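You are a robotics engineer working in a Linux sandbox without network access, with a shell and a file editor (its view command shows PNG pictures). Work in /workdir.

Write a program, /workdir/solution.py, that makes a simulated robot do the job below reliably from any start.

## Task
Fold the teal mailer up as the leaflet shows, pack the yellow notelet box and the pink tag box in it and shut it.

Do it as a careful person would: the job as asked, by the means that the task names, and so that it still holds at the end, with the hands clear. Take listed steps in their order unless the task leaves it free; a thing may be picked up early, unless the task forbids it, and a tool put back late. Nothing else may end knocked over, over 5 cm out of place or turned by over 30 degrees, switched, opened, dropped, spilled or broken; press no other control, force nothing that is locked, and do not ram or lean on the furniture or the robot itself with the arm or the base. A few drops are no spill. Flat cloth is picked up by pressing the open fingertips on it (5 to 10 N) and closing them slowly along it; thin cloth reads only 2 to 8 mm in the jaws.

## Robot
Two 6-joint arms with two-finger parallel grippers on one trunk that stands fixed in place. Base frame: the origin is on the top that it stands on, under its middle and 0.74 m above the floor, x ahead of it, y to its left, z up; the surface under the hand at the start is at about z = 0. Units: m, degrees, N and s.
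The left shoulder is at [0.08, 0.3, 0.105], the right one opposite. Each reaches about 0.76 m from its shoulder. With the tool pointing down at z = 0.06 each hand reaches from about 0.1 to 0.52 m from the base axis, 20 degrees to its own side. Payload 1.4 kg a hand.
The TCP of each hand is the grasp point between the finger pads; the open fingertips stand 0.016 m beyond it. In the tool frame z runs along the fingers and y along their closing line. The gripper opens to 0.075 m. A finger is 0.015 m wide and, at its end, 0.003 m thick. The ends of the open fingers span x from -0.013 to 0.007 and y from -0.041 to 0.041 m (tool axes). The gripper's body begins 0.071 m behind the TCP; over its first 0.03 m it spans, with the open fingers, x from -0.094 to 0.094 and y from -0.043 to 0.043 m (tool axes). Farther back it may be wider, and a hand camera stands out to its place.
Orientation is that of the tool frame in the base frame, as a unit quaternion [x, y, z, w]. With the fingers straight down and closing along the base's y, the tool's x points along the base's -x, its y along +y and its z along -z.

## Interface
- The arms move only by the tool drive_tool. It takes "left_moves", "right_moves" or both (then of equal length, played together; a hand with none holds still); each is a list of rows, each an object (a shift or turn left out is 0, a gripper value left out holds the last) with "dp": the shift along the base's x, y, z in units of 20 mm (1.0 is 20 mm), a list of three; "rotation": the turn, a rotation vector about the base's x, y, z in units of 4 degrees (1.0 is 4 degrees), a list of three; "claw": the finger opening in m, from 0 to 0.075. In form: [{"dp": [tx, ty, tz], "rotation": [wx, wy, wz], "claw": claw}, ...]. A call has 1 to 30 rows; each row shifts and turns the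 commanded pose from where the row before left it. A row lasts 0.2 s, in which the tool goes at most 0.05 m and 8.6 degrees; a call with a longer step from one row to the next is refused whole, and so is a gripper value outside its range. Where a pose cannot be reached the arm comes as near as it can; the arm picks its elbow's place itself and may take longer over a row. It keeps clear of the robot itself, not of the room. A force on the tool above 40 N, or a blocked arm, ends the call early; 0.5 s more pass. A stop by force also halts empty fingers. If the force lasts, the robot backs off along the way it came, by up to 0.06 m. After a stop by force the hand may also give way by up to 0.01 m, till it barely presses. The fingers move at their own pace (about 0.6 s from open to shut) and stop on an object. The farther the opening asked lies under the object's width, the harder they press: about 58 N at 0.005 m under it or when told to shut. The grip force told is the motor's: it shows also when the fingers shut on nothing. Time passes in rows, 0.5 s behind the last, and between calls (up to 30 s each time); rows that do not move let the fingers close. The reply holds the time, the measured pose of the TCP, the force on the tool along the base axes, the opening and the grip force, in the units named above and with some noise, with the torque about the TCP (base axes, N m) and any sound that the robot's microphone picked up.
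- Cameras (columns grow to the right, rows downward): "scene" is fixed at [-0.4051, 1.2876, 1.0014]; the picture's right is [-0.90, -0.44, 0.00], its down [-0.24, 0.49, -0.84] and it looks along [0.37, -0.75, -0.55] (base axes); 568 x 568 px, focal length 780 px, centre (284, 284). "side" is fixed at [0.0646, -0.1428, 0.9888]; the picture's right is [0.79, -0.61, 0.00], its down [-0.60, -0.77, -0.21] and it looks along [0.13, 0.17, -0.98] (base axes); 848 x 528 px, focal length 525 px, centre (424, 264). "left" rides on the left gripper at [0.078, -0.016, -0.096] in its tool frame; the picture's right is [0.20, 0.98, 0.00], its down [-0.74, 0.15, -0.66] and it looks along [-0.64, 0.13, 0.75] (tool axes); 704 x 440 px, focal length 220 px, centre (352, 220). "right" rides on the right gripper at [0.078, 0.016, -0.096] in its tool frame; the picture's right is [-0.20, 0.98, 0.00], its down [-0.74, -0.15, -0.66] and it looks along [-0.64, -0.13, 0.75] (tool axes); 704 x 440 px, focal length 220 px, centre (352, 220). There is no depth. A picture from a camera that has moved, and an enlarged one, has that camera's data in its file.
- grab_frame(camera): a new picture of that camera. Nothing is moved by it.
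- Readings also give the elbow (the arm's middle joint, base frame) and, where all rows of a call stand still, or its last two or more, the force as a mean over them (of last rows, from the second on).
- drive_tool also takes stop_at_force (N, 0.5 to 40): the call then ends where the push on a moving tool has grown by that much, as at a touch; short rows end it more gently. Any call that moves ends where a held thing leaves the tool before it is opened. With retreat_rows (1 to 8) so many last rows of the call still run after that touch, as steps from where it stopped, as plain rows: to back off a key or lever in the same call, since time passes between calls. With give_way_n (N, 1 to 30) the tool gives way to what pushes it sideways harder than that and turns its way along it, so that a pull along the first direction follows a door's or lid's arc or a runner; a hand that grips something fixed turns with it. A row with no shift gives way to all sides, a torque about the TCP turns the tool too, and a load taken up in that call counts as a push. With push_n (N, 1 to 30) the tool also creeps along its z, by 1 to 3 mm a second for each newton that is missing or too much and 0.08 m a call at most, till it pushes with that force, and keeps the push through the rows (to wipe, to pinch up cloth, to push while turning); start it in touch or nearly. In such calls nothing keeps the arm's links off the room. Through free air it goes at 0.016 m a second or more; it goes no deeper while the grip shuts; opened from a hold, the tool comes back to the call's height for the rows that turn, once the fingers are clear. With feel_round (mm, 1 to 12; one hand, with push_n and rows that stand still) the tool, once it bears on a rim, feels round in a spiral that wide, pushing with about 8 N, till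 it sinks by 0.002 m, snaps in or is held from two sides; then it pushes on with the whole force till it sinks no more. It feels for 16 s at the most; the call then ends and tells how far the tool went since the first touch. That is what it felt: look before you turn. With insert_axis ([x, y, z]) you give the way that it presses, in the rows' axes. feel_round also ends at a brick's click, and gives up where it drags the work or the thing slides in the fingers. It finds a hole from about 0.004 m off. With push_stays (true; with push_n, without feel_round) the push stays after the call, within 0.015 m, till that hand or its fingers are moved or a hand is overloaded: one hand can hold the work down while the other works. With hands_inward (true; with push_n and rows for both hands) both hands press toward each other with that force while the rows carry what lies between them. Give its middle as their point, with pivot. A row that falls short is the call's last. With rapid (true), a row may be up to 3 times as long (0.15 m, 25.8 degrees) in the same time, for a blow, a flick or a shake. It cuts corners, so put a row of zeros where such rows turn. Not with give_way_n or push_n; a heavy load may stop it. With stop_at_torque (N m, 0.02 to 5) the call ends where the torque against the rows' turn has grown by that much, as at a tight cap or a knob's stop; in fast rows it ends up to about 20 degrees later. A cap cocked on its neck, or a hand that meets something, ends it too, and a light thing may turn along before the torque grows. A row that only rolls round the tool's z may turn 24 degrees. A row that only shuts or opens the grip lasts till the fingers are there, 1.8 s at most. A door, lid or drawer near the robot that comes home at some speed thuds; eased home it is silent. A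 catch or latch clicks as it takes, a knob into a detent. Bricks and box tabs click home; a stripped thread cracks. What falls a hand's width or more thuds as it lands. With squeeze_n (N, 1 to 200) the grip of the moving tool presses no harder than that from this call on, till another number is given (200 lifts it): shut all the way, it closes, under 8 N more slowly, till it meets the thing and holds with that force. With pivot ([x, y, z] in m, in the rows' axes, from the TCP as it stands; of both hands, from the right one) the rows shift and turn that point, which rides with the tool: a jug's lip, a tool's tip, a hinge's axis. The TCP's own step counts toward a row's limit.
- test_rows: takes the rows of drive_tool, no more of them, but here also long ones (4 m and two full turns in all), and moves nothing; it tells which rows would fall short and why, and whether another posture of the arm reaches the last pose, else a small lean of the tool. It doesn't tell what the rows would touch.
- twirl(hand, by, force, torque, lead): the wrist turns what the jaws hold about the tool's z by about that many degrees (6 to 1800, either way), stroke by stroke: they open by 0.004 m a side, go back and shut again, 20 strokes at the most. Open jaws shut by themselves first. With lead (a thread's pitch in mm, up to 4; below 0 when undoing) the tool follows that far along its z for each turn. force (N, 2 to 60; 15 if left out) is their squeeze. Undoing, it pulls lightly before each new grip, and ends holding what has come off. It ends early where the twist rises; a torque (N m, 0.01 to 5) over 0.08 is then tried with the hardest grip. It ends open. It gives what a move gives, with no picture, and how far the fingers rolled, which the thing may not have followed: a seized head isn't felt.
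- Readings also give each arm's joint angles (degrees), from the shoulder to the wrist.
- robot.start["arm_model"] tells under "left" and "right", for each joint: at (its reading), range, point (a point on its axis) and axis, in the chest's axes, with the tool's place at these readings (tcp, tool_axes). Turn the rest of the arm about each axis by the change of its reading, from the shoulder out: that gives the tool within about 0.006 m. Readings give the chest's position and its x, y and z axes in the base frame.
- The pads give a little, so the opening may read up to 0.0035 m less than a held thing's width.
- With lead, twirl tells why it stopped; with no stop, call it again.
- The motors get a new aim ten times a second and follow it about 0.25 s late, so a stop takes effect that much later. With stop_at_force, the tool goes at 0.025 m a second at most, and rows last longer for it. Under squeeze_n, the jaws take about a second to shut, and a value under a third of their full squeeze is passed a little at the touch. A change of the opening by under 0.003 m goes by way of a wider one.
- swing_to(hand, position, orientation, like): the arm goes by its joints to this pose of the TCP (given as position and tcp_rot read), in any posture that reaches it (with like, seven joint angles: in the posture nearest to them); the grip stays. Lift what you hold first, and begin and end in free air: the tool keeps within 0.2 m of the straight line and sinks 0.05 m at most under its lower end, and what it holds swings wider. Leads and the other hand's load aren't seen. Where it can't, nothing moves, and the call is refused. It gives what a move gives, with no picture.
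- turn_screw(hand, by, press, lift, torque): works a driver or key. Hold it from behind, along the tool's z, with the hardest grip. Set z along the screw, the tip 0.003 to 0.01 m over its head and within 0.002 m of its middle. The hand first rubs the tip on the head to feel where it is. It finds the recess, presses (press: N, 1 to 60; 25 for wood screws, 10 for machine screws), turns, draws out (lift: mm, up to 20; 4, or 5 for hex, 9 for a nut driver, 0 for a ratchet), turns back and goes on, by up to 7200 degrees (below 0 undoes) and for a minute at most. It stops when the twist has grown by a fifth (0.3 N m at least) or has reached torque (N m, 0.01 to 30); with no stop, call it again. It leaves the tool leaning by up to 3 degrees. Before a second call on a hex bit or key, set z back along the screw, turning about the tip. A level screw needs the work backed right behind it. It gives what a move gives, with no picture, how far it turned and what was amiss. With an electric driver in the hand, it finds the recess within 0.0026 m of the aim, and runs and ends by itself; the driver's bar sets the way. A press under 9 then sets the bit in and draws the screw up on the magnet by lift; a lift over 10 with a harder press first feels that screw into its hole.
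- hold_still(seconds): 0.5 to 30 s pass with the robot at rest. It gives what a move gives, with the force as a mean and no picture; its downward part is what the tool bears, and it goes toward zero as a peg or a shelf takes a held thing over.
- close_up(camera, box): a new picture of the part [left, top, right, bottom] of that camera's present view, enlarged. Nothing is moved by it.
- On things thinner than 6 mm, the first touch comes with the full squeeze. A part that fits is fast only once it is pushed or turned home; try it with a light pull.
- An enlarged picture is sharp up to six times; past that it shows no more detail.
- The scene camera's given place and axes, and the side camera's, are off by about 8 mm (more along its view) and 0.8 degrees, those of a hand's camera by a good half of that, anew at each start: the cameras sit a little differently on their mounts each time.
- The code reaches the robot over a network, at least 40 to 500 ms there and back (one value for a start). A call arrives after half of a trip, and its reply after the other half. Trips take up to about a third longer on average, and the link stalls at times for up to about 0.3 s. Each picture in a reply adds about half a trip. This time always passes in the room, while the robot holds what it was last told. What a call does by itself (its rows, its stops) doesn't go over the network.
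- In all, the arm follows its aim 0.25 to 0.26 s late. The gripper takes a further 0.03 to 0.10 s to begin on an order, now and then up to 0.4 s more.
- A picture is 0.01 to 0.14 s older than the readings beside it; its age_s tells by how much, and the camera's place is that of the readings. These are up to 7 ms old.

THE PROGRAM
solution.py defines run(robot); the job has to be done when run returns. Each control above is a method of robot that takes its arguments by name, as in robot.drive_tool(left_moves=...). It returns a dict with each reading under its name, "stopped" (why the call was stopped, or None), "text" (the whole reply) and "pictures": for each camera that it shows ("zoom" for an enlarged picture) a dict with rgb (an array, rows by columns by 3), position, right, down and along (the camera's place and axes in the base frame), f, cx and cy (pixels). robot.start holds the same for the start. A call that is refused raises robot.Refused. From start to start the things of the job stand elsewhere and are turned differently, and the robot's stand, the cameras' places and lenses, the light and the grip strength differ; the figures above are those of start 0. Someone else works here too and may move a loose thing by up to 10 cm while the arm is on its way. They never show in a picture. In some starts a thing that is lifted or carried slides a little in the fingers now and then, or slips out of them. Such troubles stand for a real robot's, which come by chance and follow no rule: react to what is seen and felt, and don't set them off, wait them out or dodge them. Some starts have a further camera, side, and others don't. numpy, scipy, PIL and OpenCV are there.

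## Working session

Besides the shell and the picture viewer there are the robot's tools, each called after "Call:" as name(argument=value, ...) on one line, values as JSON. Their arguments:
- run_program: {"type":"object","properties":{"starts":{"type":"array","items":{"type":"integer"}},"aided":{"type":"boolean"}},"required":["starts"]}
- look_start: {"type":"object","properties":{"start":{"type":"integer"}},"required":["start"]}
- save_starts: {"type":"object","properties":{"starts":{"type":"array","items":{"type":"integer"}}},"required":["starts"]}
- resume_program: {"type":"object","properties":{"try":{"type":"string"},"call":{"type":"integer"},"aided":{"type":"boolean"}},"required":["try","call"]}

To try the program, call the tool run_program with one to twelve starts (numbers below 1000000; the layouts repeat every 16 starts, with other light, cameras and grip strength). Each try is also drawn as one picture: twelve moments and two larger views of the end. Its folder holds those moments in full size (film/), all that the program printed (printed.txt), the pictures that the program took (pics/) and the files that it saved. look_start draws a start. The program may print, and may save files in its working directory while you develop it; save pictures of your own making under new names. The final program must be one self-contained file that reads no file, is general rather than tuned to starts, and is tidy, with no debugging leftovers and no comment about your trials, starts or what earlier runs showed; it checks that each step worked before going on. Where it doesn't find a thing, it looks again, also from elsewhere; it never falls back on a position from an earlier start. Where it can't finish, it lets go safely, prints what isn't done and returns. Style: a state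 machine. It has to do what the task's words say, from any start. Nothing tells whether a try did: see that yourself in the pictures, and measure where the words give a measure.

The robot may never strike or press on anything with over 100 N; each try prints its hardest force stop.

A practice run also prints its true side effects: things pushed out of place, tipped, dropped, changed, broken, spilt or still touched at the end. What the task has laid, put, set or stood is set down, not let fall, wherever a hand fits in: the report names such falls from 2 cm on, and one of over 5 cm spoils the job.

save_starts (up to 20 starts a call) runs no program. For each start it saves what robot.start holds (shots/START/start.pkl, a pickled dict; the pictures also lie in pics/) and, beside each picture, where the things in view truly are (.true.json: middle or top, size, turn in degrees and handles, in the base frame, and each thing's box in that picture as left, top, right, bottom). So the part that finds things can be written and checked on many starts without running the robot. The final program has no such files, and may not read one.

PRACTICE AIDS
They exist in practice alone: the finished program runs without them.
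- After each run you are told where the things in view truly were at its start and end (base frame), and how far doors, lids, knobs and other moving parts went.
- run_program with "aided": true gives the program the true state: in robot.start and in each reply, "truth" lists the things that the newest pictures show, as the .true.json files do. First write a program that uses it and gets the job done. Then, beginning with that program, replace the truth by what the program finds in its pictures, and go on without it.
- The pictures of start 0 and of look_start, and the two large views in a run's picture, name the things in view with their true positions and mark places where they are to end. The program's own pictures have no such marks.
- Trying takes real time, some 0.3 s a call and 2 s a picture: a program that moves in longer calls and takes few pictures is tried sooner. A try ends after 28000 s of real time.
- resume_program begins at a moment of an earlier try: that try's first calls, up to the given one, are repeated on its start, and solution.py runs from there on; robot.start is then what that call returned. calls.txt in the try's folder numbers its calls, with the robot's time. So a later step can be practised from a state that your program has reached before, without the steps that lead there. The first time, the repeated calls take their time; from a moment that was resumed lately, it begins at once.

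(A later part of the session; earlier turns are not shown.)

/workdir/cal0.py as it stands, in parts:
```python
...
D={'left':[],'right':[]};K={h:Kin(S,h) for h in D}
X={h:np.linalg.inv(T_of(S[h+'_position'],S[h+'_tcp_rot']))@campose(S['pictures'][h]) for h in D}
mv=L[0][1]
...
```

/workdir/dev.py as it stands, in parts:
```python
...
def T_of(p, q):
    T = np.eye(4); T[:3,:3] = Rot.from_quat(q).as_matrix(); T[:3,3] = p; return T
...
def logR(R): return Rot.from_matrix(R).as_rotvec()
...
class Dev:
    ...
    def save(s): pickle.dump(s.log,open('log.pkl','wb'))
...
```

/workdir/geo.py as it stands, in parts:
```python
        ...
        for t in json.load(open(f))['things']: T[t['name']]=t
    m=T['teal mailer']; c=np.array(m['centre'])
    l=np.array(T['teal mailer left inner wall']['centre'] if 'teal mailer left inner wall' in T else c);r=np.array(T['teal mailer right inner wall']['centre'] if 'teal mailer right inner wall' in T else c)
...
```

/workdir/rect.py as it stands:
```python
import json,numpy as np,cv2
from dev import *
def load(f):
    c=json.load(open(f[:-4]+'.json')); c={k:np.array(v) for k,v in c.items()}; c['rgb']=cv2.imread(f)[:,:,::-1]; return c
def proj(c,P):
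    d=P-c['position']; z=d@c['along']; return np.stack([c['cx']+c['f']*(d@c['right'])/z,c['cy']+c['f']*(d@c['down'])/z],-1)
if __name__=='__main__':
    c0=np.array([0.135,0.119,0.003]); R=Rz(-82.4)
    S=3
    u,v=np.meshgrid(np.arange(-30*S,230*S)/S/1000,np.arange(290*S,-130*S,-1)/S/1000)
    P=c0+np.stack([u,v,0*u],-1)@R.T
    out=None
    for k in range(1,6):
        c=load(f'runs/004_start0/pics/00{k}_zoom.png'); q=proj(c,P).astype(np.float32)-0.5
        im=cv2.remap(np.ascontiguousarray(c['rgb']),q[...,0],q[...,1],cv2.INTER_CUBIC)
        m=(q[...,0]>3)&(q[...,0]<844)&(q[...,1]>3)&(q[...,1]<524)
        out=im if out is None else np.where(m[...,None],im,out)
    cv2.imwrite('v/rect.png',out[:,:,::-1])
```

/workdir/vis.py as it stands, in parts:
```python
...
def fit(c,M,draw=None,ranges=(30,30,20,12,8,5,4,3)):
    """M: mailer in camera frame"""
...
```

View /workdir/v/a.png

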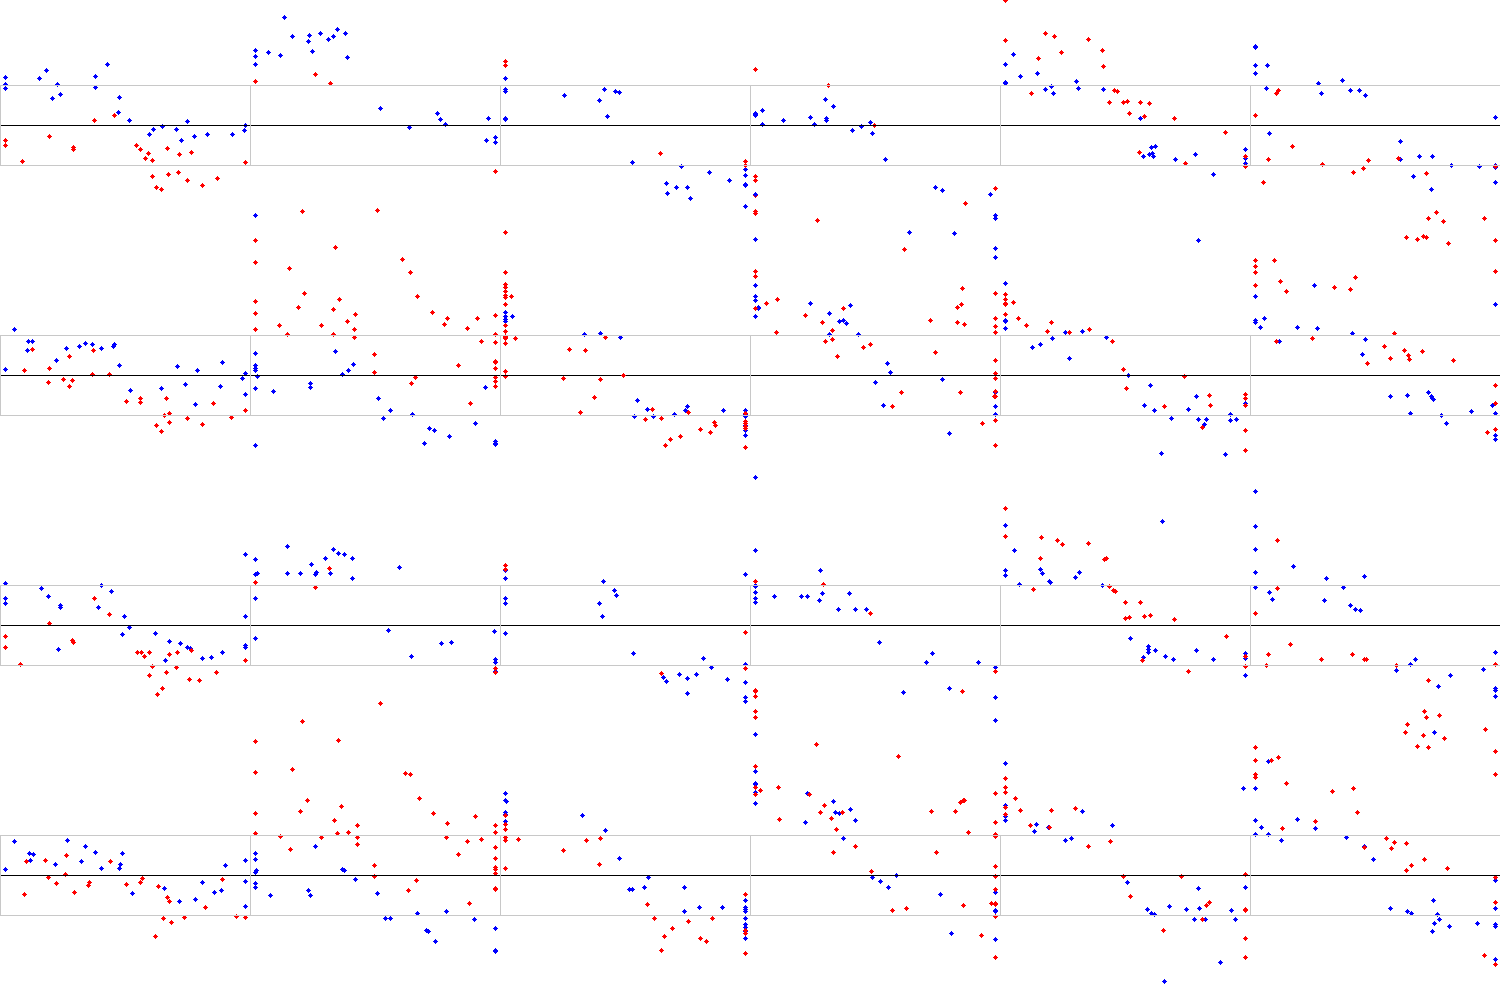

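```bash
cd /workdir; cat > fr2.py <<'EOF'
import pickle
from kin import *
np.set_printoptions(suppress=True,linewidth=200,precision=1)
L=pickle.load(open(f'runs/005_start15/log.pkl','rb'))
for tag,d in L[1:45]:
    o=''
    for h in ('left','right'):
        T=T_of(d[h+'_position'],d[h+'_tcp_rot']);C=d['cmd'][h]
        o+=f"{(T[:3,3]-C[:3,3])*1000} {np.degrees(logR(T[:3,:3]@C[:3,:3].T))}".ljust(42)
    if tag!='move' or d['n']>26 or d['n']<8: print(d['n'],tag,d['clock'],o,[l[:110] for l in d['text'].split('\n') if 'reach' in l or 'swing' in l or 'short' in l])
EOF
python3 fr2.py
```

```text
1 move 6.6 [-30.8 164.5  22.7] [-7.3  2.2 21.8]      [ 42.6 -69.1   7.9] [  1.1  11.2 -23.3]    []
2 move 13.2 [-15.6  51.    4. ] [-2.4  1.8  6.4]      [ 11.9 -20.6   2.6] [ 0.7  4.  -7.8]       []
3 move 16.4 [-3.5  1.2 -3.1] [-0.3  1.3 -0.5]         [-0.9  0.8  1.1] [ 0.5  1.  -1. ]          []
4 hold 18.0 [-3.3  1.1 -3. ] [-0.2  1.2 -0.3]         [-0.8  0.8  1.1] [ 0.5  1.  -1. ]          []
5 move 19.8 [ 4.1 -1.5 -2.7] [1.1 0.3 0.5]            [ 1.2 -2.3  4. ] [-0.4  0.4 -1.4]          []
6 move 20.8 [ 7.9 -2.4 -3.2] [ 0.5 -2.4 -2. ]         [-2.2 -6.1  5.1] [-1.7 -0.2 -1.6]          []
7 move 25.2 [12.9 -1.9 -3.9] [ 0.7 -1.4 -0.3]         [-2.9 -2.  -0.8] [0.8 0.  0.6]             []
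10 hold 30.3 [ 4.9  0.4 -3.4] [-0.2 -1.4  0.8]         [-1.6 -0.3  5. ] [0.3 0.5 0.5]             []
16 hold 46.9 [  2.8  -8.6 -11.7] [-0.   1.1 -0.2]      [-1.4  0.7  4.9] [0.3 0.7 0.4]             []
22 hold 62.5 [ 2.8 -3.1  2.5] [-0.6  0.  -1. ]         [-6.1  0.7  2.6] [-0.4 -0.5 -0.3]          []
27 move 74.9 [ 1.8 -6.7 -2.5] [-0.   1.3  1.9]         [0.3 7.8 7.1] [ 1.8 -0.5  0.2]             []
28 hold 76.5 [ 3.9 -6.9 -2.4] [-0.2  0.7  0.9]         [-0.4  5.8  4.8] [ 1.1 -0.3  0.3]          []
29 move 79.1 [ 2.9 -7.3 -2.1] [0.9 0.4 0.2]            [-3.7 -0.5  4.2] [-0.3  0.5  1. ]          []
30 move 81.5 [ 6.7 -5.9 -2.1] [-2.2 -1.5 -0.8]         [-0.8  1.   7.8] [ 0.  -1.  -0.4]          []
31 move 82.8 [ 1.7 -3.4 -2.8] [1.7 0.3 0.9]            [-4.7 -0.5  0.1] [-0.5 -0.5 -1.5]          []
32 move 88.4 [ 2.2 -8.7 -1.8] [ 0.3  0.3 -1.3]         [-3.2 -0.7  3.6] [-0.2  0.5  1.1]          []
33 swing 89.4 [ 6.8 -7.  -2.6] [-2.6 -2.1  1.3]         [-3.1 -0.7  3.6] [-0.2  0.5  1.1]          []
34 swing 90.3 [-1.8  0.  -0.9] [-0.6 -0.2  0.9]         [8.9 2.6 1.6] [ 0.9 -2.8 -2.8]             []
35 move 91.9 [ 3.7 -0.9 -1.7] [-0.5  0.6 -0.3]         [-1.   1.1 -1.8] [ 1.8 -0.  -0.9]          []
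36 hold 93.5 [ 2.9 -0.3 -2.1] [-0.3  0.6 -0.1]         [-2.2 -1.  -2.2] [ 1.   0.3 -1. ]          []
37 move 94.9 [ 1.3 -0.3 -1.9] [-1.7 -0.4 -0.5]         [6.  0.9 0.2] [-1.1 -0.7  1.9]             []
38 move 101.2 [ 1.4  4.  -0.5] [1.3 1.  1.5]            [ -5.8  -6.6 -10.6] [-1.2  2.8 -1.4]       []
39 move 103.6 [ 0.8  1.4 -0.5] [-1.4 -0.3 -0.4]         [ 0.7 -0.2  0.4] [-1.2  0.5 -0.1]          []
40 move 105.0 [ 0.   0.4 -0.6] [1.3 0.6 0.6]            [ 1.1 -1.3  3.7] [0.1 0.1 1. ]             []
41 move 109.5 [-8.4 13.1 -8.2] [ 0.4 -2.8 -2.8]         [ 2.  -0.4  0.3] [-0.3  1.1 -2.8]          ['left hand out of reach, approached as far as the arm can: row 20 (row 20: joint 4 at its end (1 is at the shou']
42 hold 111.2 [-8.5 13.1 -8.1] [ 0.4 -2.8 -2.8]         [ 2.  -0.5  0.1] [-0.4  1.1 -2.6]          []
43 move 113.8 [-7.4 13.5 -8.8] [ 0.7 -0.5 -1.4]         [-1.8 -1.6 -3.6] [-1.1  0.5 -2.7]          []
44 move 115.0 [-6.8 10.4 -3.1] [-1.3 -2.2  1.3]         [-1.4 -2.2 -0.5] [-0.3  1.9 -0. ]          []
```

```bash
cd /workdir
mkdir -p src; cat > src/a_base.py <<'EOF'
import cv2
import numpy as np
from scipy.ndimage import map_coordinates
from scipy.spatial.transform import Rotation

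HANDS = ("left", "right")
MM = 0.001
EX, EY, EZ = np.eye(3)


class Trouble(Exception):
    """A step could not be done."""


# ---------------------------------------------------------------- geometry

def unit(v):
    v = np.asarray(v, float)
    return v / (np.linalg.norm(v) + 1e-12)


def spin(axis, angle):
    """Rotation about a unit axis, the angle in radians."""
    x, y, z = axis
    c, s = np.cos(angle), np.sin(angle)
    t = 1 - c
    return np.array([[t * x * x + c, t * x * y - s * z, t * x * z + s * y],
                     [t * x * y + s * z, t * y * y + c, t * y * z - s * x],
                     [t * x * z - s * y, t * y * z + s * x, t * z * z + c]])


def turn(axis, degrees):
    return spin(axis, np.radians(degrees))


def exp_rot(v):
    return spin(unit(v), np.linalg.norm(v))


def log_rot(R):
    v = 0.5 * np.array([R[2, 1] - R[1, 2], R[0, 2] - R[2, 0], R[1, 0] - R[0, 1]])
    s, c = np.linalg.norm(v), 0.5 * (np.trace(R) - 1)
    if c < -0.99:
        return Rotation.from_matrix(R).as_rotvec()
    return v if s < 1e-9 else v * np.arctan2(s, c) / s


def pose(p=(0, 0, 0), R=np.eye(3)):
    T = np.eye(4)
    T[:3, :3], T[:3, 3] = R, p
    return T


def inverse(T):
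    return pose(-T[:3, :3].T @ T[:3, 3], T[:3, :3].T)


def carry(T, points):
    return np.asarray(points) @ T[:3, :3].T + T[:3, 3]


def flat_pose(x, y, yaw):
    """A pose on the table, the yaw in radians."""
    return pose((x, y, 0), spin(EZ, yaw))


def yaw_of(T):
    return np.arctan2(T[1, 0], T[0, 0])


def gap(A, B):
    """Shift and rotation vector that lead from pose A to pose B."""
    return np.r_[B[:3, 3] - A[:3, 3], log_rot(B[:3, :3] @ A[:3, :3].T)]


def blend(A, B, share):
    g = gap(A, B) * share
    return pose(A[:3, 3] + g[:3], exp_rot(g[3:]) @ A[:3, :3])


def shifted(T, d):
    return pose(T[:3, 3] + d, T[:3, :3])


def cross(a, b):
    """Cross product over the last axis."""
    return np.stack([a[..., 1] * b[..., 2] - a[..., 2] * b[..., 1],
                     a[..., 2] * b[..., 0] - a[..., 0] * b[..., 2],
                     a[..., 0] * b[..., 1] - a[..., 1] * b[..., 0]], -1)


def camera_pose(picture):
    R = np.stack([picture["right"], picture["down"], picture["along"]], 1)
    U, _, V = np.linalg.svd(R)
    return pose(picture["position"], U @ V)


def project(picture, X):
    """Pixels of points given in the camera's frame."""
    z = np.maximum(X[..., 2], 1e-3)
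    return np.stack([picture["cx"] + picture["f"] * X[..., 0] / z,
                     picture["cy"] + picture["f"] * X[..., 1] / z], -1)

EOF
cat > src/b_arm.py <<'EOF'

# ---------------------------------------------------------------- arms

JOINTS = [0, 1, 3, 4, 5, 6]
TIP = 0.016                                  # fingertips beyond the TCP
FRICTION = np.radians([0.55, 0.9, 1.1, 1.3, 1.25, 1.25])

# What the readings miss: joint offsets, base shift, sag, backlash and the camera's mount.
OFFSET, BASE, SAG, LASH, MOUNT = slice(0, 6), slice(6, 9), slice(9, 15), slice(15, 21), slice(21, 27)
ERROR_SPREAD = np.r_[np.radians([1.5, 1.0, 1.0, 3.0, 2.0, 2.5]), [0.012] * 3,
                     np.radians([0.001, 0.05, 0.1, 0.5, 0.5, 0.5]), np.radians([0.08] * 6),
                     [0.003] * 3, np.radians([0.5] * 3)]
ERROR_MEAN = np.r_[np.zeros(9), np.radians([0, 0.02, 0.0, 0.5, 0.6, 0.3]),
                   -np.radians([0.1, 0.03, 0.05, 0.15, 0.17, 0.25]), np.zeros(6)]


class Arm:
    """Kinematics of one arm, as read and as it truly stands."""

    def __init__(self, start, hand):
        model, chest = start["arm_model"][hand], np.array(start["chest position"])
        self.hand = hand
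        self.zero = np.radians(model["at"])[JOINTS]
        self.limits = np.radians(model["range"])[JOINTS]
        self.points = np.array(model["point"])[JOINTS] + chest
        self.axes = np.array([unit(a) for a in np.array(model["axis"])[JOINTS]])
        U, _, V = np.linalg.svd(np.array(model["tool_axes"]).T)
        self.tool = pose(np.array(model["tcp"]) + chest, U @ V)
        self.foot = self.points[0] * [1, 1, 0]
        self.error = ERROR_MEAN.copy()
        self.heading = np.zeros(6)           # which way each joint last went, -1 to 1
        self.friction = FRICTION.copy()
        self.bias = np.zeros(6)
        self.command = None
        self.claw = start[hand + "_grip_width"]
        self.q = self.zero.copy()
        self.read(start)
        self.mount = inverse(self.chain(self.q)[0]) @ camera_pose(start["pictures"][hand])

    def read(self, reply):
        h = self.hand
        q = np.radians(reply[h + "_joint angles"])[JOINTS]
        self.q = q
        self.width = reply[h + "_grip_width"]
        self.force = np.array(reply[h + "_contact_force"])

    def chain(self, q):
        """The tool's pose, and a point and the axis of each joint."""
        R, t = np.eye(3), np.zeros(3)
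        points, axes = np.empty((6, 3)), np.empty((6, 3))
        for j, angle in enumerate(q - self.zero):
            points[j], axes[j] = R @ self.points[j] + t, R @ self.axes[j]
            R = R @ spin(self.axes[j], angle)
            t = points[j] - R @ self.points[j]
        return pose(t, R) @ self.tool, points, axes

    def weight(self, q):
        """Rough gravity torque at each joint."""
        T, P, A = self.chain(q)
        centres = np.array([P[0], (P[1] + P[2]) / 2, (P[2] + P[3]) / 2, P[4], P[5], carry(T, (-0.04, 0, -0.09))])
        loads = -9.81 * np.array([0, 1.2, 1.0, 0.45, 0.4, 0.6])
        total = np.cumsum(loads[::-1])[::-1]
        lever = np.cumsum((centres * loads[:, None])[::-1], 0)[::-1] - P * total[:, None]
        return A[:, 0] * lever[:, 1] - A[:, 1] * lever[:, 0]

    def bend(self, q, heading):
        e = self.error
        return e[OFFSET] + e[SAG] * self.weight(q) + e[LASH] * heading

    def true_pose(self, q=None, heading=None):
        q = self.q if q is None else q
        heading = self.heading if heading is None else heading
        return shifted(self.chain(q + self.bend(q, heading))[0], self.error[BASE])

    def true_mount(self):
        e = self.error[MOUNT]
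        return self.mount @ pose(e[:3], exp_rot(e[3:]))

    def solve(self, goal, q):
        """Joint angles near q for a pose as read, and what is left of the miss."""
        q = q.copy()
        for _ in range(40):
            T, P, A = self.chain(q)
            miss = gap(T, goal)
            if np.abs(miss).max() < 2e-5:
                break
            J = np.vstack([cross(A, T[:3, 3] - P).T, A.T])
            step = np.linalg.solve(J.T @ J + 1e-6 * np.eye(6), J.T @ miss)
            q += step * min(1, 0.4 / np.abs(step).max())
        return q, np.abs(miss).max()

    def seed(self, goal):
        """A posture with the elbow up from which to solve for a pose."""
        wrist = carry(goal, (-0.044, 0, -0.17)) - self.foot
        return np.r_[np.arctan2(wrist[1], wrist[0]) * self.axes[0, 2], np.radians([15, 95, 55, 90, 0])]

    def reach(self, goal, q=None):
        """Readings at which the tool truly stands at the goal, and the miss."""
        q = self.seed(goal) if q is None else q + self.error[OFFSET]
        bent, miss = self.solve(shifted(goal, -self.error[BASE]), q)
        bent[5] = (bent[5] + np.pi) % (2 * np.pi) - np.pi
        return bent - self.bend(bent - self.error[OFFSET], 0), miss

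    def slack(self, q):
        """Degrees to the nearest end of a joint's range."""
        return np.degrees(np.minimum(q - self.limits[:, 0], self.limits[:, 1] - q).min())


class Body:
    """Drives both arms along true poses, leading each joint by its friction."""

    def __init__(self, robot):
        self.robot = robot
        self.arms = {h: Arm(robot.start, h) for h in HANDS}
        self.reply = robot.start

    def take(self, reply):
        self.reply = reply
        for arm in self.arms.values():
            before = arm.q
            arm.read(reply)
            if arm.command is None:
                arm.heading = np.clip(arm.heading + (arm.q - before) / np.radians(0.3), -1, 1)
        return reply

    def where(self, hand):
        return self.arms[hand].true_pose()

    def swing(self, hand, goal):
        arm = self.arms[hand]
        q, _ = arm.reach(goal)
        T = arm.chain(q)[0]
        arm.command = None
        self.take(self.robot.swing_to(hand=hand, position=T[:3, 3].tolist(),
                                      orientation=Rotation.from_matrix(T[:3, :3]).as_quat().tolist(),
                                      like=np.insert(np.degrees(q), 2, 0).tolist()))
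        arm.command, arm.aim = T, q

    def follow(self, paths, claws=None, still=0, **options):
        """Runs lists of true poses, one pose a row. Returns why it ended early, or None."""
        claws = claws or {}
        count = max(len(p) for p in paths.values())
        plans = {}
        for hand, path in paths.items():
            arm = self.arms[hand]
            q, heading, plan = arm.q, arm.heading, []
            for k in range(count):
                goal, miss = arm.reach(path[min(k, len(path) - 1)], q)
                if miss > 1e-3:
                    raise Trouble(f"the {hand} hand cannot reach")
                heading = np.clip(heading + (goal - q) / np.radians(0.15), -1, 1)
                q = goal
                aim = q + (arm.friction - arm.error[LASH]) * heading - arm.bias
                aim = np.clip(aim, arm.limits[:, 0] + 0.01, arm.limits[:, 1] - 0.01)
                plan.append((arm.chain(aim)[0], heading, aim))
            plans[hand] = plan
        rows, states = {h: [] for h in paths}, {h: [] for h in paths}
        last = {h: self.arms[h].command for h in paths}
        for k in range(count + still):
            steps = {h: gap(last[h], plans[h][min(k, count - 1)][0]) for h in paths}
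            parts = max(int(max(np.linalg.norm(s[:3]) / 0.048, np.linalg.norm(s[3:]) / 0.147)) + 1
                        for s in steps.values())
            for hand, step in steps.items():
                row = {"dp": (step[:3] / parts / 0.02).tolist(),
                       "rotation": (np.degrees(step[3:]) / parts / 4).tolist()}
                if hand in claws:
                    claw = np.atleast_1d(claws[hand])
                    row["claw"] = self.arms[hand].claw = float(claw[min(k, len(claw) - 1)])
                state = plans[hand][min(k, count - 1)]
                rows[hand] += [row] * parts
                states[hand] += [(blend(last[hand], state[0], (i + 1) / parts),) + state[1:] for i in range(parts)]
                last[hand] = state[0]
        total = len(next(iter(rows.values())))
        size = -(-total // -(-total // 30))
        for first in range(0, total, size):
            reply = self.take(self.robot.drive_tool(
                **{h + "_moves": r[first:first + size] for h, r in rows.items()}, **options))
            for hand in paths:
                arm = self.arms[hand]
                arm.command, arm.heading, arm.aim = states[hand][min(first + size, total) - 1]
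            short = [k + ": " + reply[k] for k in reply if "out of reach" in k]
            if reply["stopped"] or short:
                for hand in paths:
                    arm = self.arms[hand]
                    arm.command, arm.aim = arm.chain(arm.q)[0], arm.q
                return reply["stopped"] or short[0]
        return None

    def line(self, hand, goals, speed, swivel=5.0, start=None):
        """Poses along straight lines through the goals; speed in m and swivel in degrees a row."""
        here, path = self.where(hand) if start is None else start, []
        for goal in goals:
            g = gap(here, goal)
            n = int(max(np.linalg.norm(g[:3]) / speed, np.degrees(np.linalg.norm(g[3:])) / swivel)) + 1
            path += [blend(here, goal, (k + 1) / n) for k in range(n)]
            here = goal
        return path

    def move(self, hand, *goals, speed=0.02, claw=None, still=0, **options):
        return self.follow({hand: self.line(hand, goals, speed)}, None if claw is None else {hand: claw},
                           still, **options)

    def picture(self, camera):
        return self.robot.grab_frame(camera=camera)["pictures"][camera]

EOF
cat > lab.py <<'EOF'
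import sys,pickle,glob,json,os
for f in ('a_base','b_arm'): exec(compile(open(f'/workdir/src/{f}.py').read(),f,'exec'))
np.set_printoptions(suppress=True,linewidth=200,precision=1)
import vis
DOWN=np.diag([-1.,1,-1])
def aim(z,x):
    z=unit(z); x=unit(np.array(x,float)-z*np.dot(x,z)); return np.stack([x,np.cross(z,x),z],1)
def truth(reply): return {t['name'].replace('teal mailer','').strip() or 'mailer':t for t in reply['truth']}
def mailer_truth(reply):
    m=truth(reply)['mailer']; return flat_pose(*m['centre'][:2],np.radians(m['yaw']))
def angles(reply): return {k:v['now'] for k,v in truth(reply).items() if 'now' in v and abs(v['now'])>0.5}
def zoom(b,cam,P,half):
    c=b.fixed[cam]; X=carry(inverse(camera_pose(c)),P); u,v=project(c,X); h=c['f']*half/X[2]; H,W=c['rgb'].shape[:2]
    return b.robot.close_up(camera=cam,box=[max(0,int(u-h*1.2)),max(0,int(v-h)),min(W,int(u+h*1.2)),min(H,int(v+h))])['pictures']['zoom']
def views(b,h,B):
    arm=b.arms[h]; out=[]
    c=carry(B,(0,0.03,0)); d=unit((c-arm.foot)*[1,1,0]); s=np.cross(EZ,d)
    for fw,sd,z,tilt,lean,roll in [(-.02,0,.13,10,0,0),(0,.04,.07,20,-15,70),(0,-.04,.07,20,15,-70),(.03,0,.05,8,0,20),(0,0,.06,50,0,85),(-.04,0,.06,15,25,0),(0,0,.06,50,0,-85),(0.02,0,.09,15,-25,-20)]:
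        R=turn(s,-tilt)@turn(d,lean)@turn(EZ,roll)@aim(-EZ,-d)
        out.append(pose(c+fw*d+sd*s+z*EZ,R))
    return out
def calibrate(b,h,B):
    from scipy.optimize import least_squares
    arm=b.arms[h]; D=[]
    for k,V in enumerate(views(b,h,B)):
        if k==0: b.swing(h,V)
        else:
            why=b.move(h,V,speed=0.03,claw=0.0,still=1)
            if why: print(why); b.swing(h,b.where(h))
        c=b.picture(h); q,_=arm.solve(camera_pose(c)@inverse(arm.mount),arm.q)
        M,n,m,sd=vis.fit(c,inverse(arm.true_pose(q)@arm.true_mount())@B)
        if n<40: print('poor',k,n); continue
        D.append((q,arm.heading.copy(),B@inverse(M)@inverse(arm.mount)))
        def res(x):
            arm.error=ERROR_MEAN+x*ERROR_SPREAD
            return np.r_[np.concatenate([gap(arm.true_pose(q,s)@arm.true_mount()@inverse(arm.mount),T)/([0.0007]*3+[0.004]*3) for q,s,T in D]),x]
        o=least_squares(res,(arm.error-ERROR_MEAN)/ERROR_SPREAD); r=res(o.x)
    print(h,'cal rms mm',r[:-27].reshape(-1,6)[:,:3].std()*0.7,'off',np.degrees(arm.error[OFFSET]),arm.error[BASE]*1000,arm.error[MOUNT][:3]*1000)
    return D
def keep(b,name,**extra):
    pickle.dump(dict(arms={h:a.__dict__ for h,a in b.arms.items()},fixed=b.fixed,**extra),open(name,'wb'))
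def restore(robot,name):
    S=pickle.load(open(name,'rb')); b=Body.__new__(Body); b.robot=robot; b.arms={}
    for h in HANDS: b.arms[h]=Arm.__new__(Arm); b.arms[h].__dict__.update(S['arms'][h])
    b.fixed=S['fixed']; b.reply=robot.start; return b,S
def fresh(robot):
    b=Body(robot); b.fixed={k:v for k,v in robot.start['pictures'].items() if k not in HANDS}; return b
EOF
cat > solution.py <<'EOF'
import sys; sys.path.insert(0,'/workdir')
from lab import *
def run(robot):
    b=fresh(robot); B=mailer_truth(robot.start); DD={}
    for h,s in (('right',-1),('left',1)):
        DD[h]=calibrate(b,h,B)
        b.move(h,pose((0.3,0.3*s,0.14),turn(EY,-20)@DOWN),speed=0.04)
    keep(b,'state.pkl',D=DD,B=B)
    # finger shape
    c=b.fixed['side']; h='left'; P=np.array([0.3,0.22,0.1]); y=unit(c['position']-P); z=unit(-EZ+y*y[2])
    for R,claw in ((aim(z,np.cross(y,z)),0.0),(aim(z,y),0.0),(aim(z,y),0.075)):
        print(b.move(h,pose(P,R),claw=claw,still=3),gap(b.where(h),pose(P,R))*1000)
        p=zoom(b,'side',carry(pose(P,R),(-0.02,0,-0.06)),0.11); DD.setdefault('shape',[]).append((p,b.where(h)))
    pickle.dump(DD,open('shape.pkl','wb'))
EOF
```

```text
(no output)
```

Call:
run_program(starts=[6], aided=true)

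```text
start 6: the program ran to its end; ended at 96 s after 42 calls; force stops 0; side effects: none; picture: runs/006_start6/film.png
truly, at the start (base frame, m): teal mailer middle [0.148, 0.029, 0.002], turned -102.0 degrees; yellow notelet box middle [0.258, 0.342, 0.009], turned -118.0 degrees; teal mailer inside top [0.152, 0.028, 0.003], turned -102.0 degrees; pink tag box middle [0.237, -0.314, 0.009], turned 84.0 degrees; teal mailer left lid wing middle [0.335, 0.09, 0.002], turned to 0.0 degrees (shut 90.0, open 0.0); teal mailer right lid wing middle [0.295, -0.102, 0.002], turned to 0.0 degrees (shut 90.0, open 0.0); teal mailer left back ear middle [0.253, 0.119, 0.002], turned to 0.0 degrees (shut 90.0, open 0.0); teal mailer left inner wall middle [0.185, 0.206, 0.002], turned to 0.0 degrees (shut 90.0, open 0.0); teal mailer left wall top middle [0.179, 0.175, 0.002], turned to 0.0 degrees (shut 90.0, open 0.0); teal mailer left outer wall middle [0.172, 0.144, 0.002], turned to -0.0 degrees (shut 90.0, open 0.0); teal mailer tuck flap middle [0.393, -0.022, 0.002], turned to -0.0 degrees (shut 90.0, open 0.0); teal mailer right back ear middle [0.208, -0.096, 0.002], turned to 0.0 degrees (shut 90.0, open 0.0); mailer leaflet middle [0.556, 0.011, 0.133], turned -80.0 degrees; teal mailer lid middle [0.314, -0.006, 0.002], turned to -0.0 degrees (shut 90.0, open 0.0); teal mailer right inner wall middle [0.111, -0.149, 0.002], turned to 0.0 degrees (shut 90.0, open 0.0); teal mailer back wall middle [0.232, 0.011, 0.002], turned to -0.0 degrees (shut 90.0, open 0.0)
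truly, at the end (base frame, m): teal mailer middle [0.148, 0.029, 0.002], turned -102.0 degrees; yellow notelet box middle [0.258, 0.342, 0.009], turned -118.0 degrees; teal mailer inside top [0.152, 0.028, 0.003], turned -102.0 degrees; pink tag box middle [0.237, -0.314, 0.009], turned 84.0 degrees; teal mailer left back ear middle [0.253, 0.119, 0.002], turned to 0.0 degrees (shut 90.0, open 0.0); teal mailer left inner wall middle [0.185, 0.206, 0.002], turned to 0.0 degrees (shut 90.0, open 0.0); teal mailer left wall top middle [0.179, 0.175, 0.002], turned to 0.0 degrees (shut 90.0, open 0.0); teal mailer left lid wing middle [0.335, 0.09, 0.002], turned to 0.0 degrees (shut 90.0, open 0.0); teal mailer left outer wall middle [0.172, 0.144, 0.002], turned to -0.0 degrees (shut 90.0, open 0.0); teal mailer back wall middle [0.232, 0.011, 0.002], turned to -0.0 degrees (shut 90.0, open 0.0); teal mailer right lid wing middle [0.295, -0.102, 0.002], turned to 0.0 degrees (shut 90.0, open 0.0); teal mailer left front ear middle [0.088, 0.153, 0.002], turned to -0.0 degrees (shut 90.0, open 0.0); teal mailer lid middle [0.314, -0.006, 0.002], turned to -0.0 degrees (shut 90.0, open 0.0); teal mailer right back ear middle [0.208, -0.096, 0.002], turned to 0.0 degrees (shut 90.0, open 0.0); teal mailer tuck flap middle [0.393, -0.022, 0.002], turned to -0.0 degrees (shut 90.0, open 0.0); teal mailer right inner wall middle [0.111, -0.149, 0.002], turned to 0.0 degrees (shut 90.0, open 0.0)
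truly, parts that move: teal mailer left lid wing turns from 90 (shut) to 0 (open) degrees: 0 at the start, 0 to 0 on the way, 0 at the end; teal mailer right lid wing turns from 90 (shut) to 0 (open) degrees: 0 at the start, 0 to 0 on the way, 0 at the end; teal mailer left back ear turns from 90 (shut) to 0 (open) degrees: 0 at the start, 0 to 0 on the way, 0 at the end; teal mailer left inner wall turns from 90 (shut) to 0 (open) degrees: 0 at the start, 0 to 0 on the way, 0 at the end; teal mailer left wall top turns from 90 (shut) to 0 (open) degrees: 0 at the start, 0 to 0 on the way, 0 at the end; teal mailer left outer wall turns from 90 (shut) to 0 (open) degrees: -0 at the start, -0 to -0 on the way, -0 at the end; teal mailer tuck flap turns from 90 (shut) to 0 (open) degrees: -0 at the start, -0 to -0 on the way, -0 at the end; teal mailer right back ear turns from 90 (shut) to 0 (open) degrees: 0 at the start, 0 to 0 on the way, 0 at the end
right cal rms mm 0.5697971604903188 off [-0.2 -0.2  0.1  4.   1.7 -2.4] [11.4  4.9 -4. ] [-1.6  2.2  1.8]
left cal rms mm 0.8242276741451268 off [ 0.1 -0.2  0.7 -0.6  2.1 -1.7] [-3.2 -1.6  1.5] [-2.2 -7.  -9.6]
None [ 1.8  1.8 -1.  -7.1 -2.2 -6.9]
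None [ 0.1  1.4  3.9  0.6 -8.8 14.2]
None [  0.2  -0.5  -0.3  -2.3  -0.6 -10.1]
```

```bash
cd /workdir; cat > shp.py <<'EOF'
from lab import *
D=pickle.load(open('runs/006_start6/shape.pkl','rb'))
outs=[]
for k,(p,T) in enumerate(D['shape']):
    S=3; a,z=np.meshgrid(np.arange(-110*S,110*S)/S/1000,np.arange(-160*S,35*S)/S/1000)
    X=np.stack([a,0*a,z],-1) if k==0 else np.stack([0*a,a,z],-1)
    if k>0: X=X[:,40*S:-40*S]
    q=project(p,carry(inverse(camera_pose(p))@T,X)).astype(np.float32)
    im=cv2.remap(np.ascontiguousarray((255*(p['rgb'][:,:,::-1]/255)**0.6).astype(np.uint8)),q[...,0],q[...,1],cv2.INTER_LINEAR)
    w=im.shape[1]//2
    for g in range(-100,101,20): cv2.line(im,(w+g*S,0),(w+g*S,999),(0,0,255) if g==0 else (0,200,255),1)
    for g in range(-160,31,20): cv2.line(im,(0,(160+g)*S),(999,(160+g)*S),(0,0,255) if g==0 else (0,200,255),1)
    outs.append(im)
cv2.imwrite('v/a.png',np.hstack(outs))
EOF
python3 shp.py
```

```text
(no output)
```

View /workdir/v/a.png

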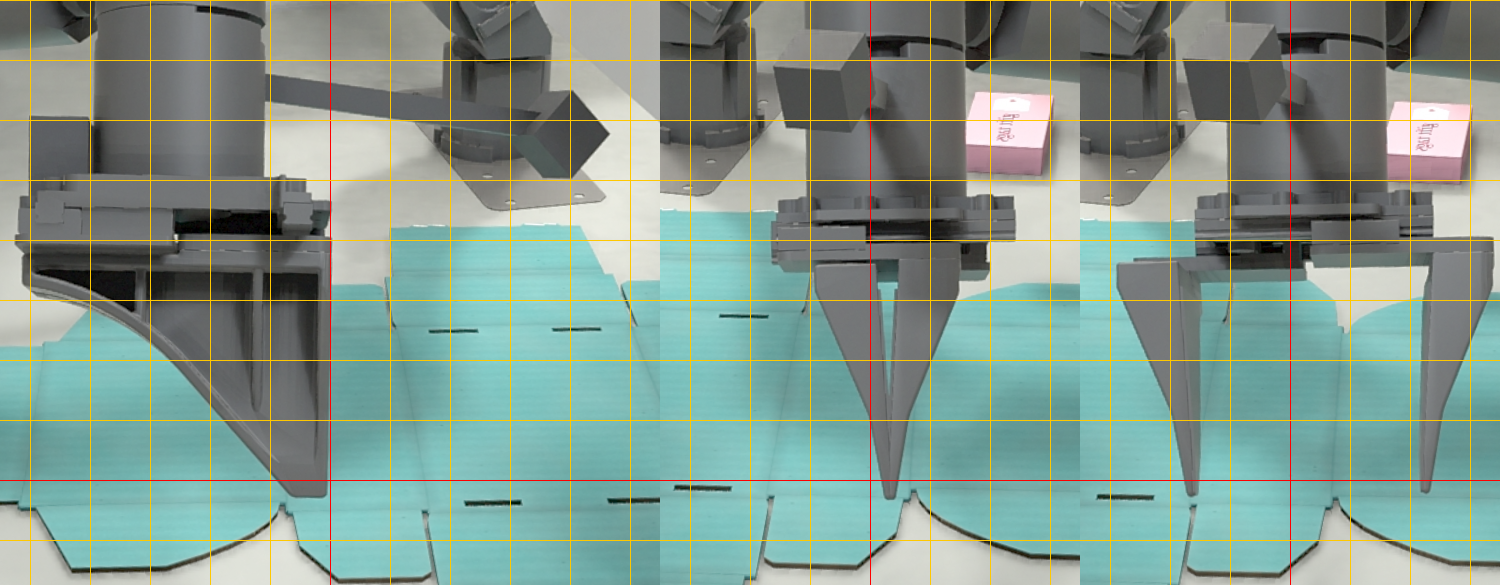

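```bash
cd /workdir
sed -n 30,37p runs/006_start6/calls.txt
cat >> lab.py <<'EOF'
TIPP=np.array([-0.0015,0,TIP])
def tip(B,p,z,x,off=TIPP):
    R=aim(z,x); return B@pose(np.array(p)*MM-R@off,R)
def rel(b,h,B,off=TIPP): return carry(inverse(B)@b.where(h),off)*1000
def sd(a): return np.sin(np.radians(a))
def cd(a): return np.cos(np.radians(a))
EOF
cat > solution.py <<'EOF'
import sys; sys.path.insert(0,'/workdir')
from lab import *
def run(robot):
    b,S=restore(robot,'/workdir/runs/006_start6/state.pkl'); B=flat_pose(0.148,0.029,np.radians(-101.8))
    def say(t): print(t,rel(b,'left',B),b.arms['left'].force,angles(b.reply),(truth(b.reply)['mailer']['centre'][:2],truth(b.reply)['mailer']['yaw']) if 'mailer' in truth(b.reply) else '')
    hz=(-sd(25),0,-cd(25))
    b.move('right',tip(B,(45,170,30),hz,(0,-1,0)),speed=0.03)
    b.move('right',tip(B,(45,170,-10),hz,(0,-1,0)),speed=0.005,still=2); print('hold',rel(b,'right',B),b.arms['right'].force)
    z=(sd(30),0,-cd(30)); L=lambda u,w: tip(B,(u,181,w),z,(0,-1,0))
    b.move('left',L(-140,30),speed=0.03)
    zoom(b,'side',carry(B,(-0.08,0.18,0.02)),0.07)
    b.move('left',L(-138,0),speed=0.004,still=1); say('down')
    b.move('left',L(-122,0),speed=0.003,still=1); say('push')
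    zoom(b,'side',carry(B,(-0.08,0.18,0.02)),0.07)
    arc=lambda a,r: L(-77-r*cd(a),r*sd(a))
    for a0,a1 in ((0,15),(15,30),(30,45),(45,60)):
        b.follow({'left':[arc(a,45) for a in np.linspace(a0,a1,5)[1:]]},still=1); say(a1)
    zoom(b,'side',carry(B,(-0.08,0.18,0.02)),0.07)
    b.move('left',arc(40,75),speed=0.005,still=1); say('off')
    b.take(robot.hold_still(seconds=10)); say('10s')
    keep(b,'state.pkl')
EOF
```

```text
30 71.0 s drive_tool
31 71.2 s grab_frame
32 75.9 s drive_tool
33 76.1 s grab_frame
34 80.8 s drive_tool
35 81.0 s grab_frame
36 85.8 s drive_tool
37 88.7 s drive_tool
```

Call:
resume_program(try="runs/006_start6", call=36, aided=true)

```text
start 6: the program ran to its end; ended at 118 s after 14 calls; force stops 0; side effects: order box lid is still touched; picture: runs/007_start6/film.png
truly, at the start (base frame, m): teal mailer middle [0.148, 0.029, 0.002], turned -102.0 degrees; yellow notelet box middle [0.258, 0.342, 0.009], turned -118.0 degrees; teal mailer inside top [0.152, 0.028, 0.003], turned -102.0 degrees; pink tag box middle [0.237, -0.314, 0.009], turned 84.0 degrees; teal mailer left lid wing middle [0.335, 0.09, 0.002], turned to 0.0 degrees (shut 90.0, open 0.0); teal mailer right lid wing middle [0.295, -0.102, 0.002], turned to 0.0 degrees (shut 90.0, open 0.0); teal mailer left back ear middle [0.253, 0.119, 0.002], turned to 0.0 degrees (shut 90.0, open 0.0); teal mailer left inner wall middle [0.185, 0.206, 0.002], turned to 0.0 degrees (shut 90.0, open 0.0); teal mailer left wall top middle [0.179, 0.175, 0.002], turned to 0.0 degrees (shut 90.0, open 0.0); teal mailer left outer wall middle [0.172, 0.144, 0.002], turned to -0.0 degrees (shut 90.0, open 0.0); teal mailer tuck flap middle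 [0.393, -0.022, 0.002], turned to -0.0 degrees (shut 90.0, open 0.0); teal mailer right back ear middle [0.208, -0.096, 0.002], turned to 0.0 degrees (shut 90.0, open 0.0); mailer leaflet middle [0.556, 0.011, 0.133], turned -80.0 degrees; teal mailer lid middle [0.314, -0.006, 0.002], turned to -0.0 degrees (shut 90.0, open 0.0); teal mailer right inner wall middle [0.111, -0.149, 0.002], turned to 0.0 degrees (shut 90.0, open 0.0); teal mailer back wall middle [0.232, 0.011, 0.002], turned to -0.0 degrees (shut 90.0, open 0.0)
truly, at the end (base frame, m): teal mailer middle [0.15, 0.032, 0.002], turned -102.0 degrees; yellow notelet box middle [0.258, 0.342, 0.009], turned -118.0 degrees; teal mailer inside top [0.154, 0.031, 0.003], turned -102.0 degrees; pink tag box middle [0.237, -0.314, 0.009], turned 84.0 degrees; teal mailer right lid wing middle [0.298, -0.098, 0.002], turned to 0.1 degrees (shut 90.0, open 0.0); teal mailer lid middle [0.316, -0.002, 0.002], turned to 0.0 degrees (shut 90.0, open 0.0); teal mailer left lid wing middle [0.337, 0.095, 0.002], turned to 0.0 degrees (shut 90.0, open 0.0); teal mailer back wall middle [0.234, 0.015, 0.002], turned to -0.0 degrees (shut 90.0, open 0.0); teal mailer tuck flap middle [0.395, -0.018, 0.002], turned to 0.1 degrees (shut 90.0, open 0.0); teal mailer right back ear middle [0.211, -0.092, 0.002], turned to 0.1 degrees (shut 90.0, open 0.0); teal mailer left back ear middle [0.255, 0.123, 0.002], turned to 0.0 degrees (shut 90.0, open 0.0); teal mailer right outer wall middle [0.127, -0.083, 0.002], turned to 0.0 degrees (shut 90.0, open 0.0); teal mailer left wall top middle [0.18, 0.179, 0.002], turned to 0.0 degrees (shut 90.0, open 0.0); teal mailer left outer wall middle [0.174, 0.147, 0.002], turned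 to -0.0 degrees (shut 90.0, open 0.0); teal mailer right wall top middle [0.12, -0.115, 0.002], turned to -0.0 degrees (shut 90.0, open 0.0); teal mailer left inner wall middle [0.187, 0.21, 0.002], turned to 0.0 degrees (shut 90.0, open 0.0)
truly, parts that move: teal mailer left lid wing turns from 90 (shut) to 0 (open) degrees: 0 at the start, 0 to 0 on the way, 0 at the end; teal mailer right lid wing turns from 90 (shut) to 0 (open) degrees: 0 at the start, 0 to 0.1 on the way, 0.1 at the end; teal mailer left back ear turns from 90 (shut) to 0 (open) degrees: 0 at the start, 0 to 0 on the way, 0 at the end; teal mailer left inner wall turns from 90 (shut) to 0 (open) degrees: 0 at the start, 0 to 0 on the way, 0 at the end; teal mailer left wall top turns from 90 (shut) to 0 (open) degrees: 0 at the start, 0 to 0 on the way, 0 at the end; teal mailer left outer wall turns from 90 (shut) to 0 (open) degrees: -0 at the start, -0 to -0 on the way, -0 at the end; teal mailer tuck flap turns from 90 (shut) to 0 (open) degrees: -0 at the start, -0 to 0.1 on the way, 0.1 at the end; teal mailer right back ear turns from 90 (shut) to 0 (open) degrees: 0 at the start, 0 to 0.1 on the way, 0.1 at the end
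hold [ 41.2 167.4   0.5] [-0.8 -2.4  9.9]
down [-136.8  183.1    3.6] [-0.5 -1.1  0.2] {} ([0.15, 0.032], -102.0)
push [-123.1  181.7    1. ] [-0.7  0.9  2.8] {} ([0.15, 0.032], -102.0)
15 [-119.2  178.4    7.2] [ 1.1 -0.2 -1.3] {} ([0.15, 0.032], -102.0)
30 [-115.9  178.2   18.8] [-0.4  0.4 -1.8] {} ([0.15, 0.032], -102.0)
45 [-108.3  177.6   28.8] [-0.1  0.8 -1.8] {} ([0.15, 0.032], -102.0)
60 [-99.4 177.4  34.3] [-0.1  0.  -0.5] {} ([0.15, 0.032], -102.0)
off [-136.7  179.2   44.2] [-0.9 -0.2 -0.8] {} ([0.15, 0.032], -102.0)
10s [-136.4  180.4   46. ] [-0.7 -1.1 -0.8] {} ([0.15, 0.032], -102.0)
```

```bash
cd /workdir; cat > m.py <<'EOF'
#!/usr/bin/env python3
# montage: m.py run [pattern] [cols] [width] [first] [last]
import sys,glob
from PIL import Image,ImageDraw
run=glob.glob(f'runs/{sys.argv[1]}*')[0]; pat=sys.argv[2] if len(sys.argv)>2 else 'zoom'
cols=int(sys.argv[3]) if len(sys.argv)>3 else 3; w=int(sys.argv[4]) if len(sys.argv)>4 else 450
fs=sorted(glob.glob(f'{run}/film/*.png')) if pat=='film' else [f for f in sorted(glob.glob(f'{run}/pics/*.png')+glob.glob(f'{run}/*.jpg')) if any(p in f.split('/')[-1] for p in pat.split(',')) and '/000_' not in f]
if len(sys.argv)>5: fs=fs[int(sys.argv[5]):int(sys.argv[6]) if len(sys.argv)>6 else None]
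ims=[]
for f in fs:
    im=Image.open(f).convert('RGB')
    if 'zoom' in f and im.width>im.height*1.3: m=(im.width-int(im.height*1.25))//2; im=im.crop((m,0,im.width-m,im.height))
    im=im.resize((w,int(im.height*w/im.width)),Image.LANCZOS); ImageDraw.Draw(im).text((3,3),f.split('/')[-1],fill=(255,255,0)); ims.append(im)
h=max(i.height for i in ims); W=Image.new('RGB',(w*min(cols,len(ims)),h*((len(ims)-1)//cols+1)))
for k,im in enumerate(ims): W.paste(im,((k%cols)*w,(k//cols)*h))
W.save('v/a.png'); print(len(ims),W.size)
EOF
chmod +x m.py; ./m.py 007
```

```text
3 (1350, 360)
```

View /workdir/v/a.png

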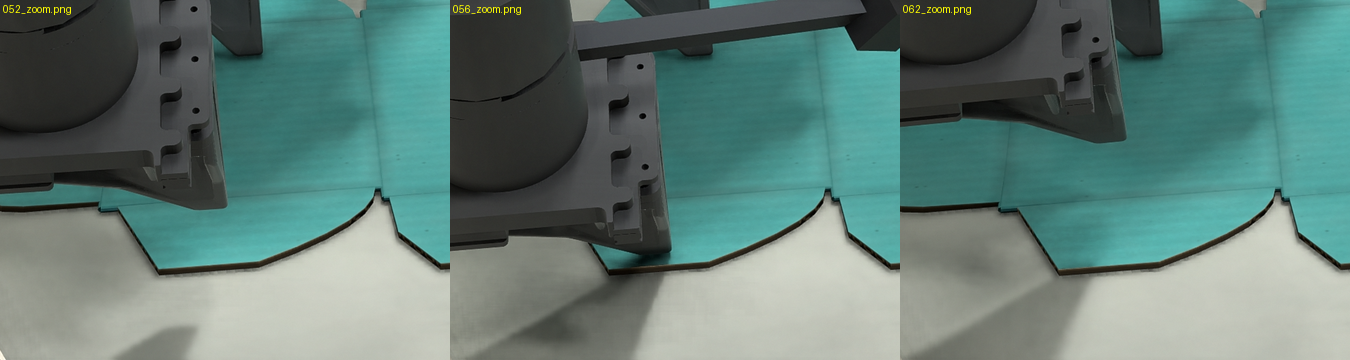

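```bash
cd /workdir; cat > solution.py <<'EOF'
import sys; sys.path.insert(0,'/workdir')
from lab import *
def run(robot):
    b,S=restore(robot,'/workdir/runs/006_start6/state.pkl'); B=flat_pose(0.148,0.029,np.radians(-101.8))
    log=[]
    def rec(h):
        a=b.arms[h]; T,P,A=a.chain(a.q); J=np.vstack([cross(A,T[:3,3]-P).T,A.T])
        log.append((a.aim-a.q,J.T@np.r_[a.force,b.reply[h+'_torque']],a.force,b.where(h)))
    def say(t): print(t,rel(b,'left',B),b.arms['left'].force,angles(b.reply),(truth(b.reply)['mailer']['centre'][:2],truth(b.reply)['mailer']['yaw']) if 'mailer' in truth(b.reply) else '')
    hz=(-sd(25),0,-cd(25))
    b.move('right',tip(B,(170,150,30),hz,(0,-1,0)),speed=0.03)
    for d in [(0,0,-5),(0,0,-12),(0,0,-20),(8,0,-20),(-8,0,-20),(0,8,-20),(0,-8,-20),(0,0,-28),(0,0,-10)]:
        b.follow({'right':[tip(B,np.array((170,150,0))+d,hz,(0,-1,0))]*2},still=3); rec('right')
    b.move('right',tip(B,(170,150,30),hz,(0,-1,0)),tip(B,(45,170,30),hz,(0,-1,0)),speed=0.03)
    b.move('right',tip(B,(48,172,-10),hz,(0,-1,0)),speed=0.005,still=2); rec('right')
    pickle.dump(log,open('stiff.pkl','wb'))
    z=(sd(30),0,-cd(30)); L=lambda u,w: tip(B,(u,176,w),z,(0,-1,0))
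    b.move('left',L(-145,30),speed=0.03)
    zoom(b,'side',carry(B,(-0.11,0.18,0.02)),0.05)
    b.move('left',L(-142,-4),speed=0.004,still=1); say('down')
    b.follow({'left':b.line('left',[L(-121,-3)],0.003,start=L(-142,-4))},still=1); say('push')
    zoom(b,'side',carry(B,(-0.11,0.18,0.02)),0.05)
    arc=lambda a,r: L(-77-r*cd(a),r*sd(a))
    for a0,a1 in ((0,15),(15,30),(30,45),(45,60)):
        b.follow({'left':[arc(a,43) for a in np.linspace(a0,a1,5)[1:]]},still=1); say(a1)
    zoom(b,'side',carry(B,(-0.11,0.18,0.02)),0.05)
    b.move('left',arc(40,75),speed=0.005,still=1); say('off')
    b.take(robot.hold_still(seconds=10)); say('10s')
    keep(b,'state.pkl')
EOF
```

```text
(no output)
```

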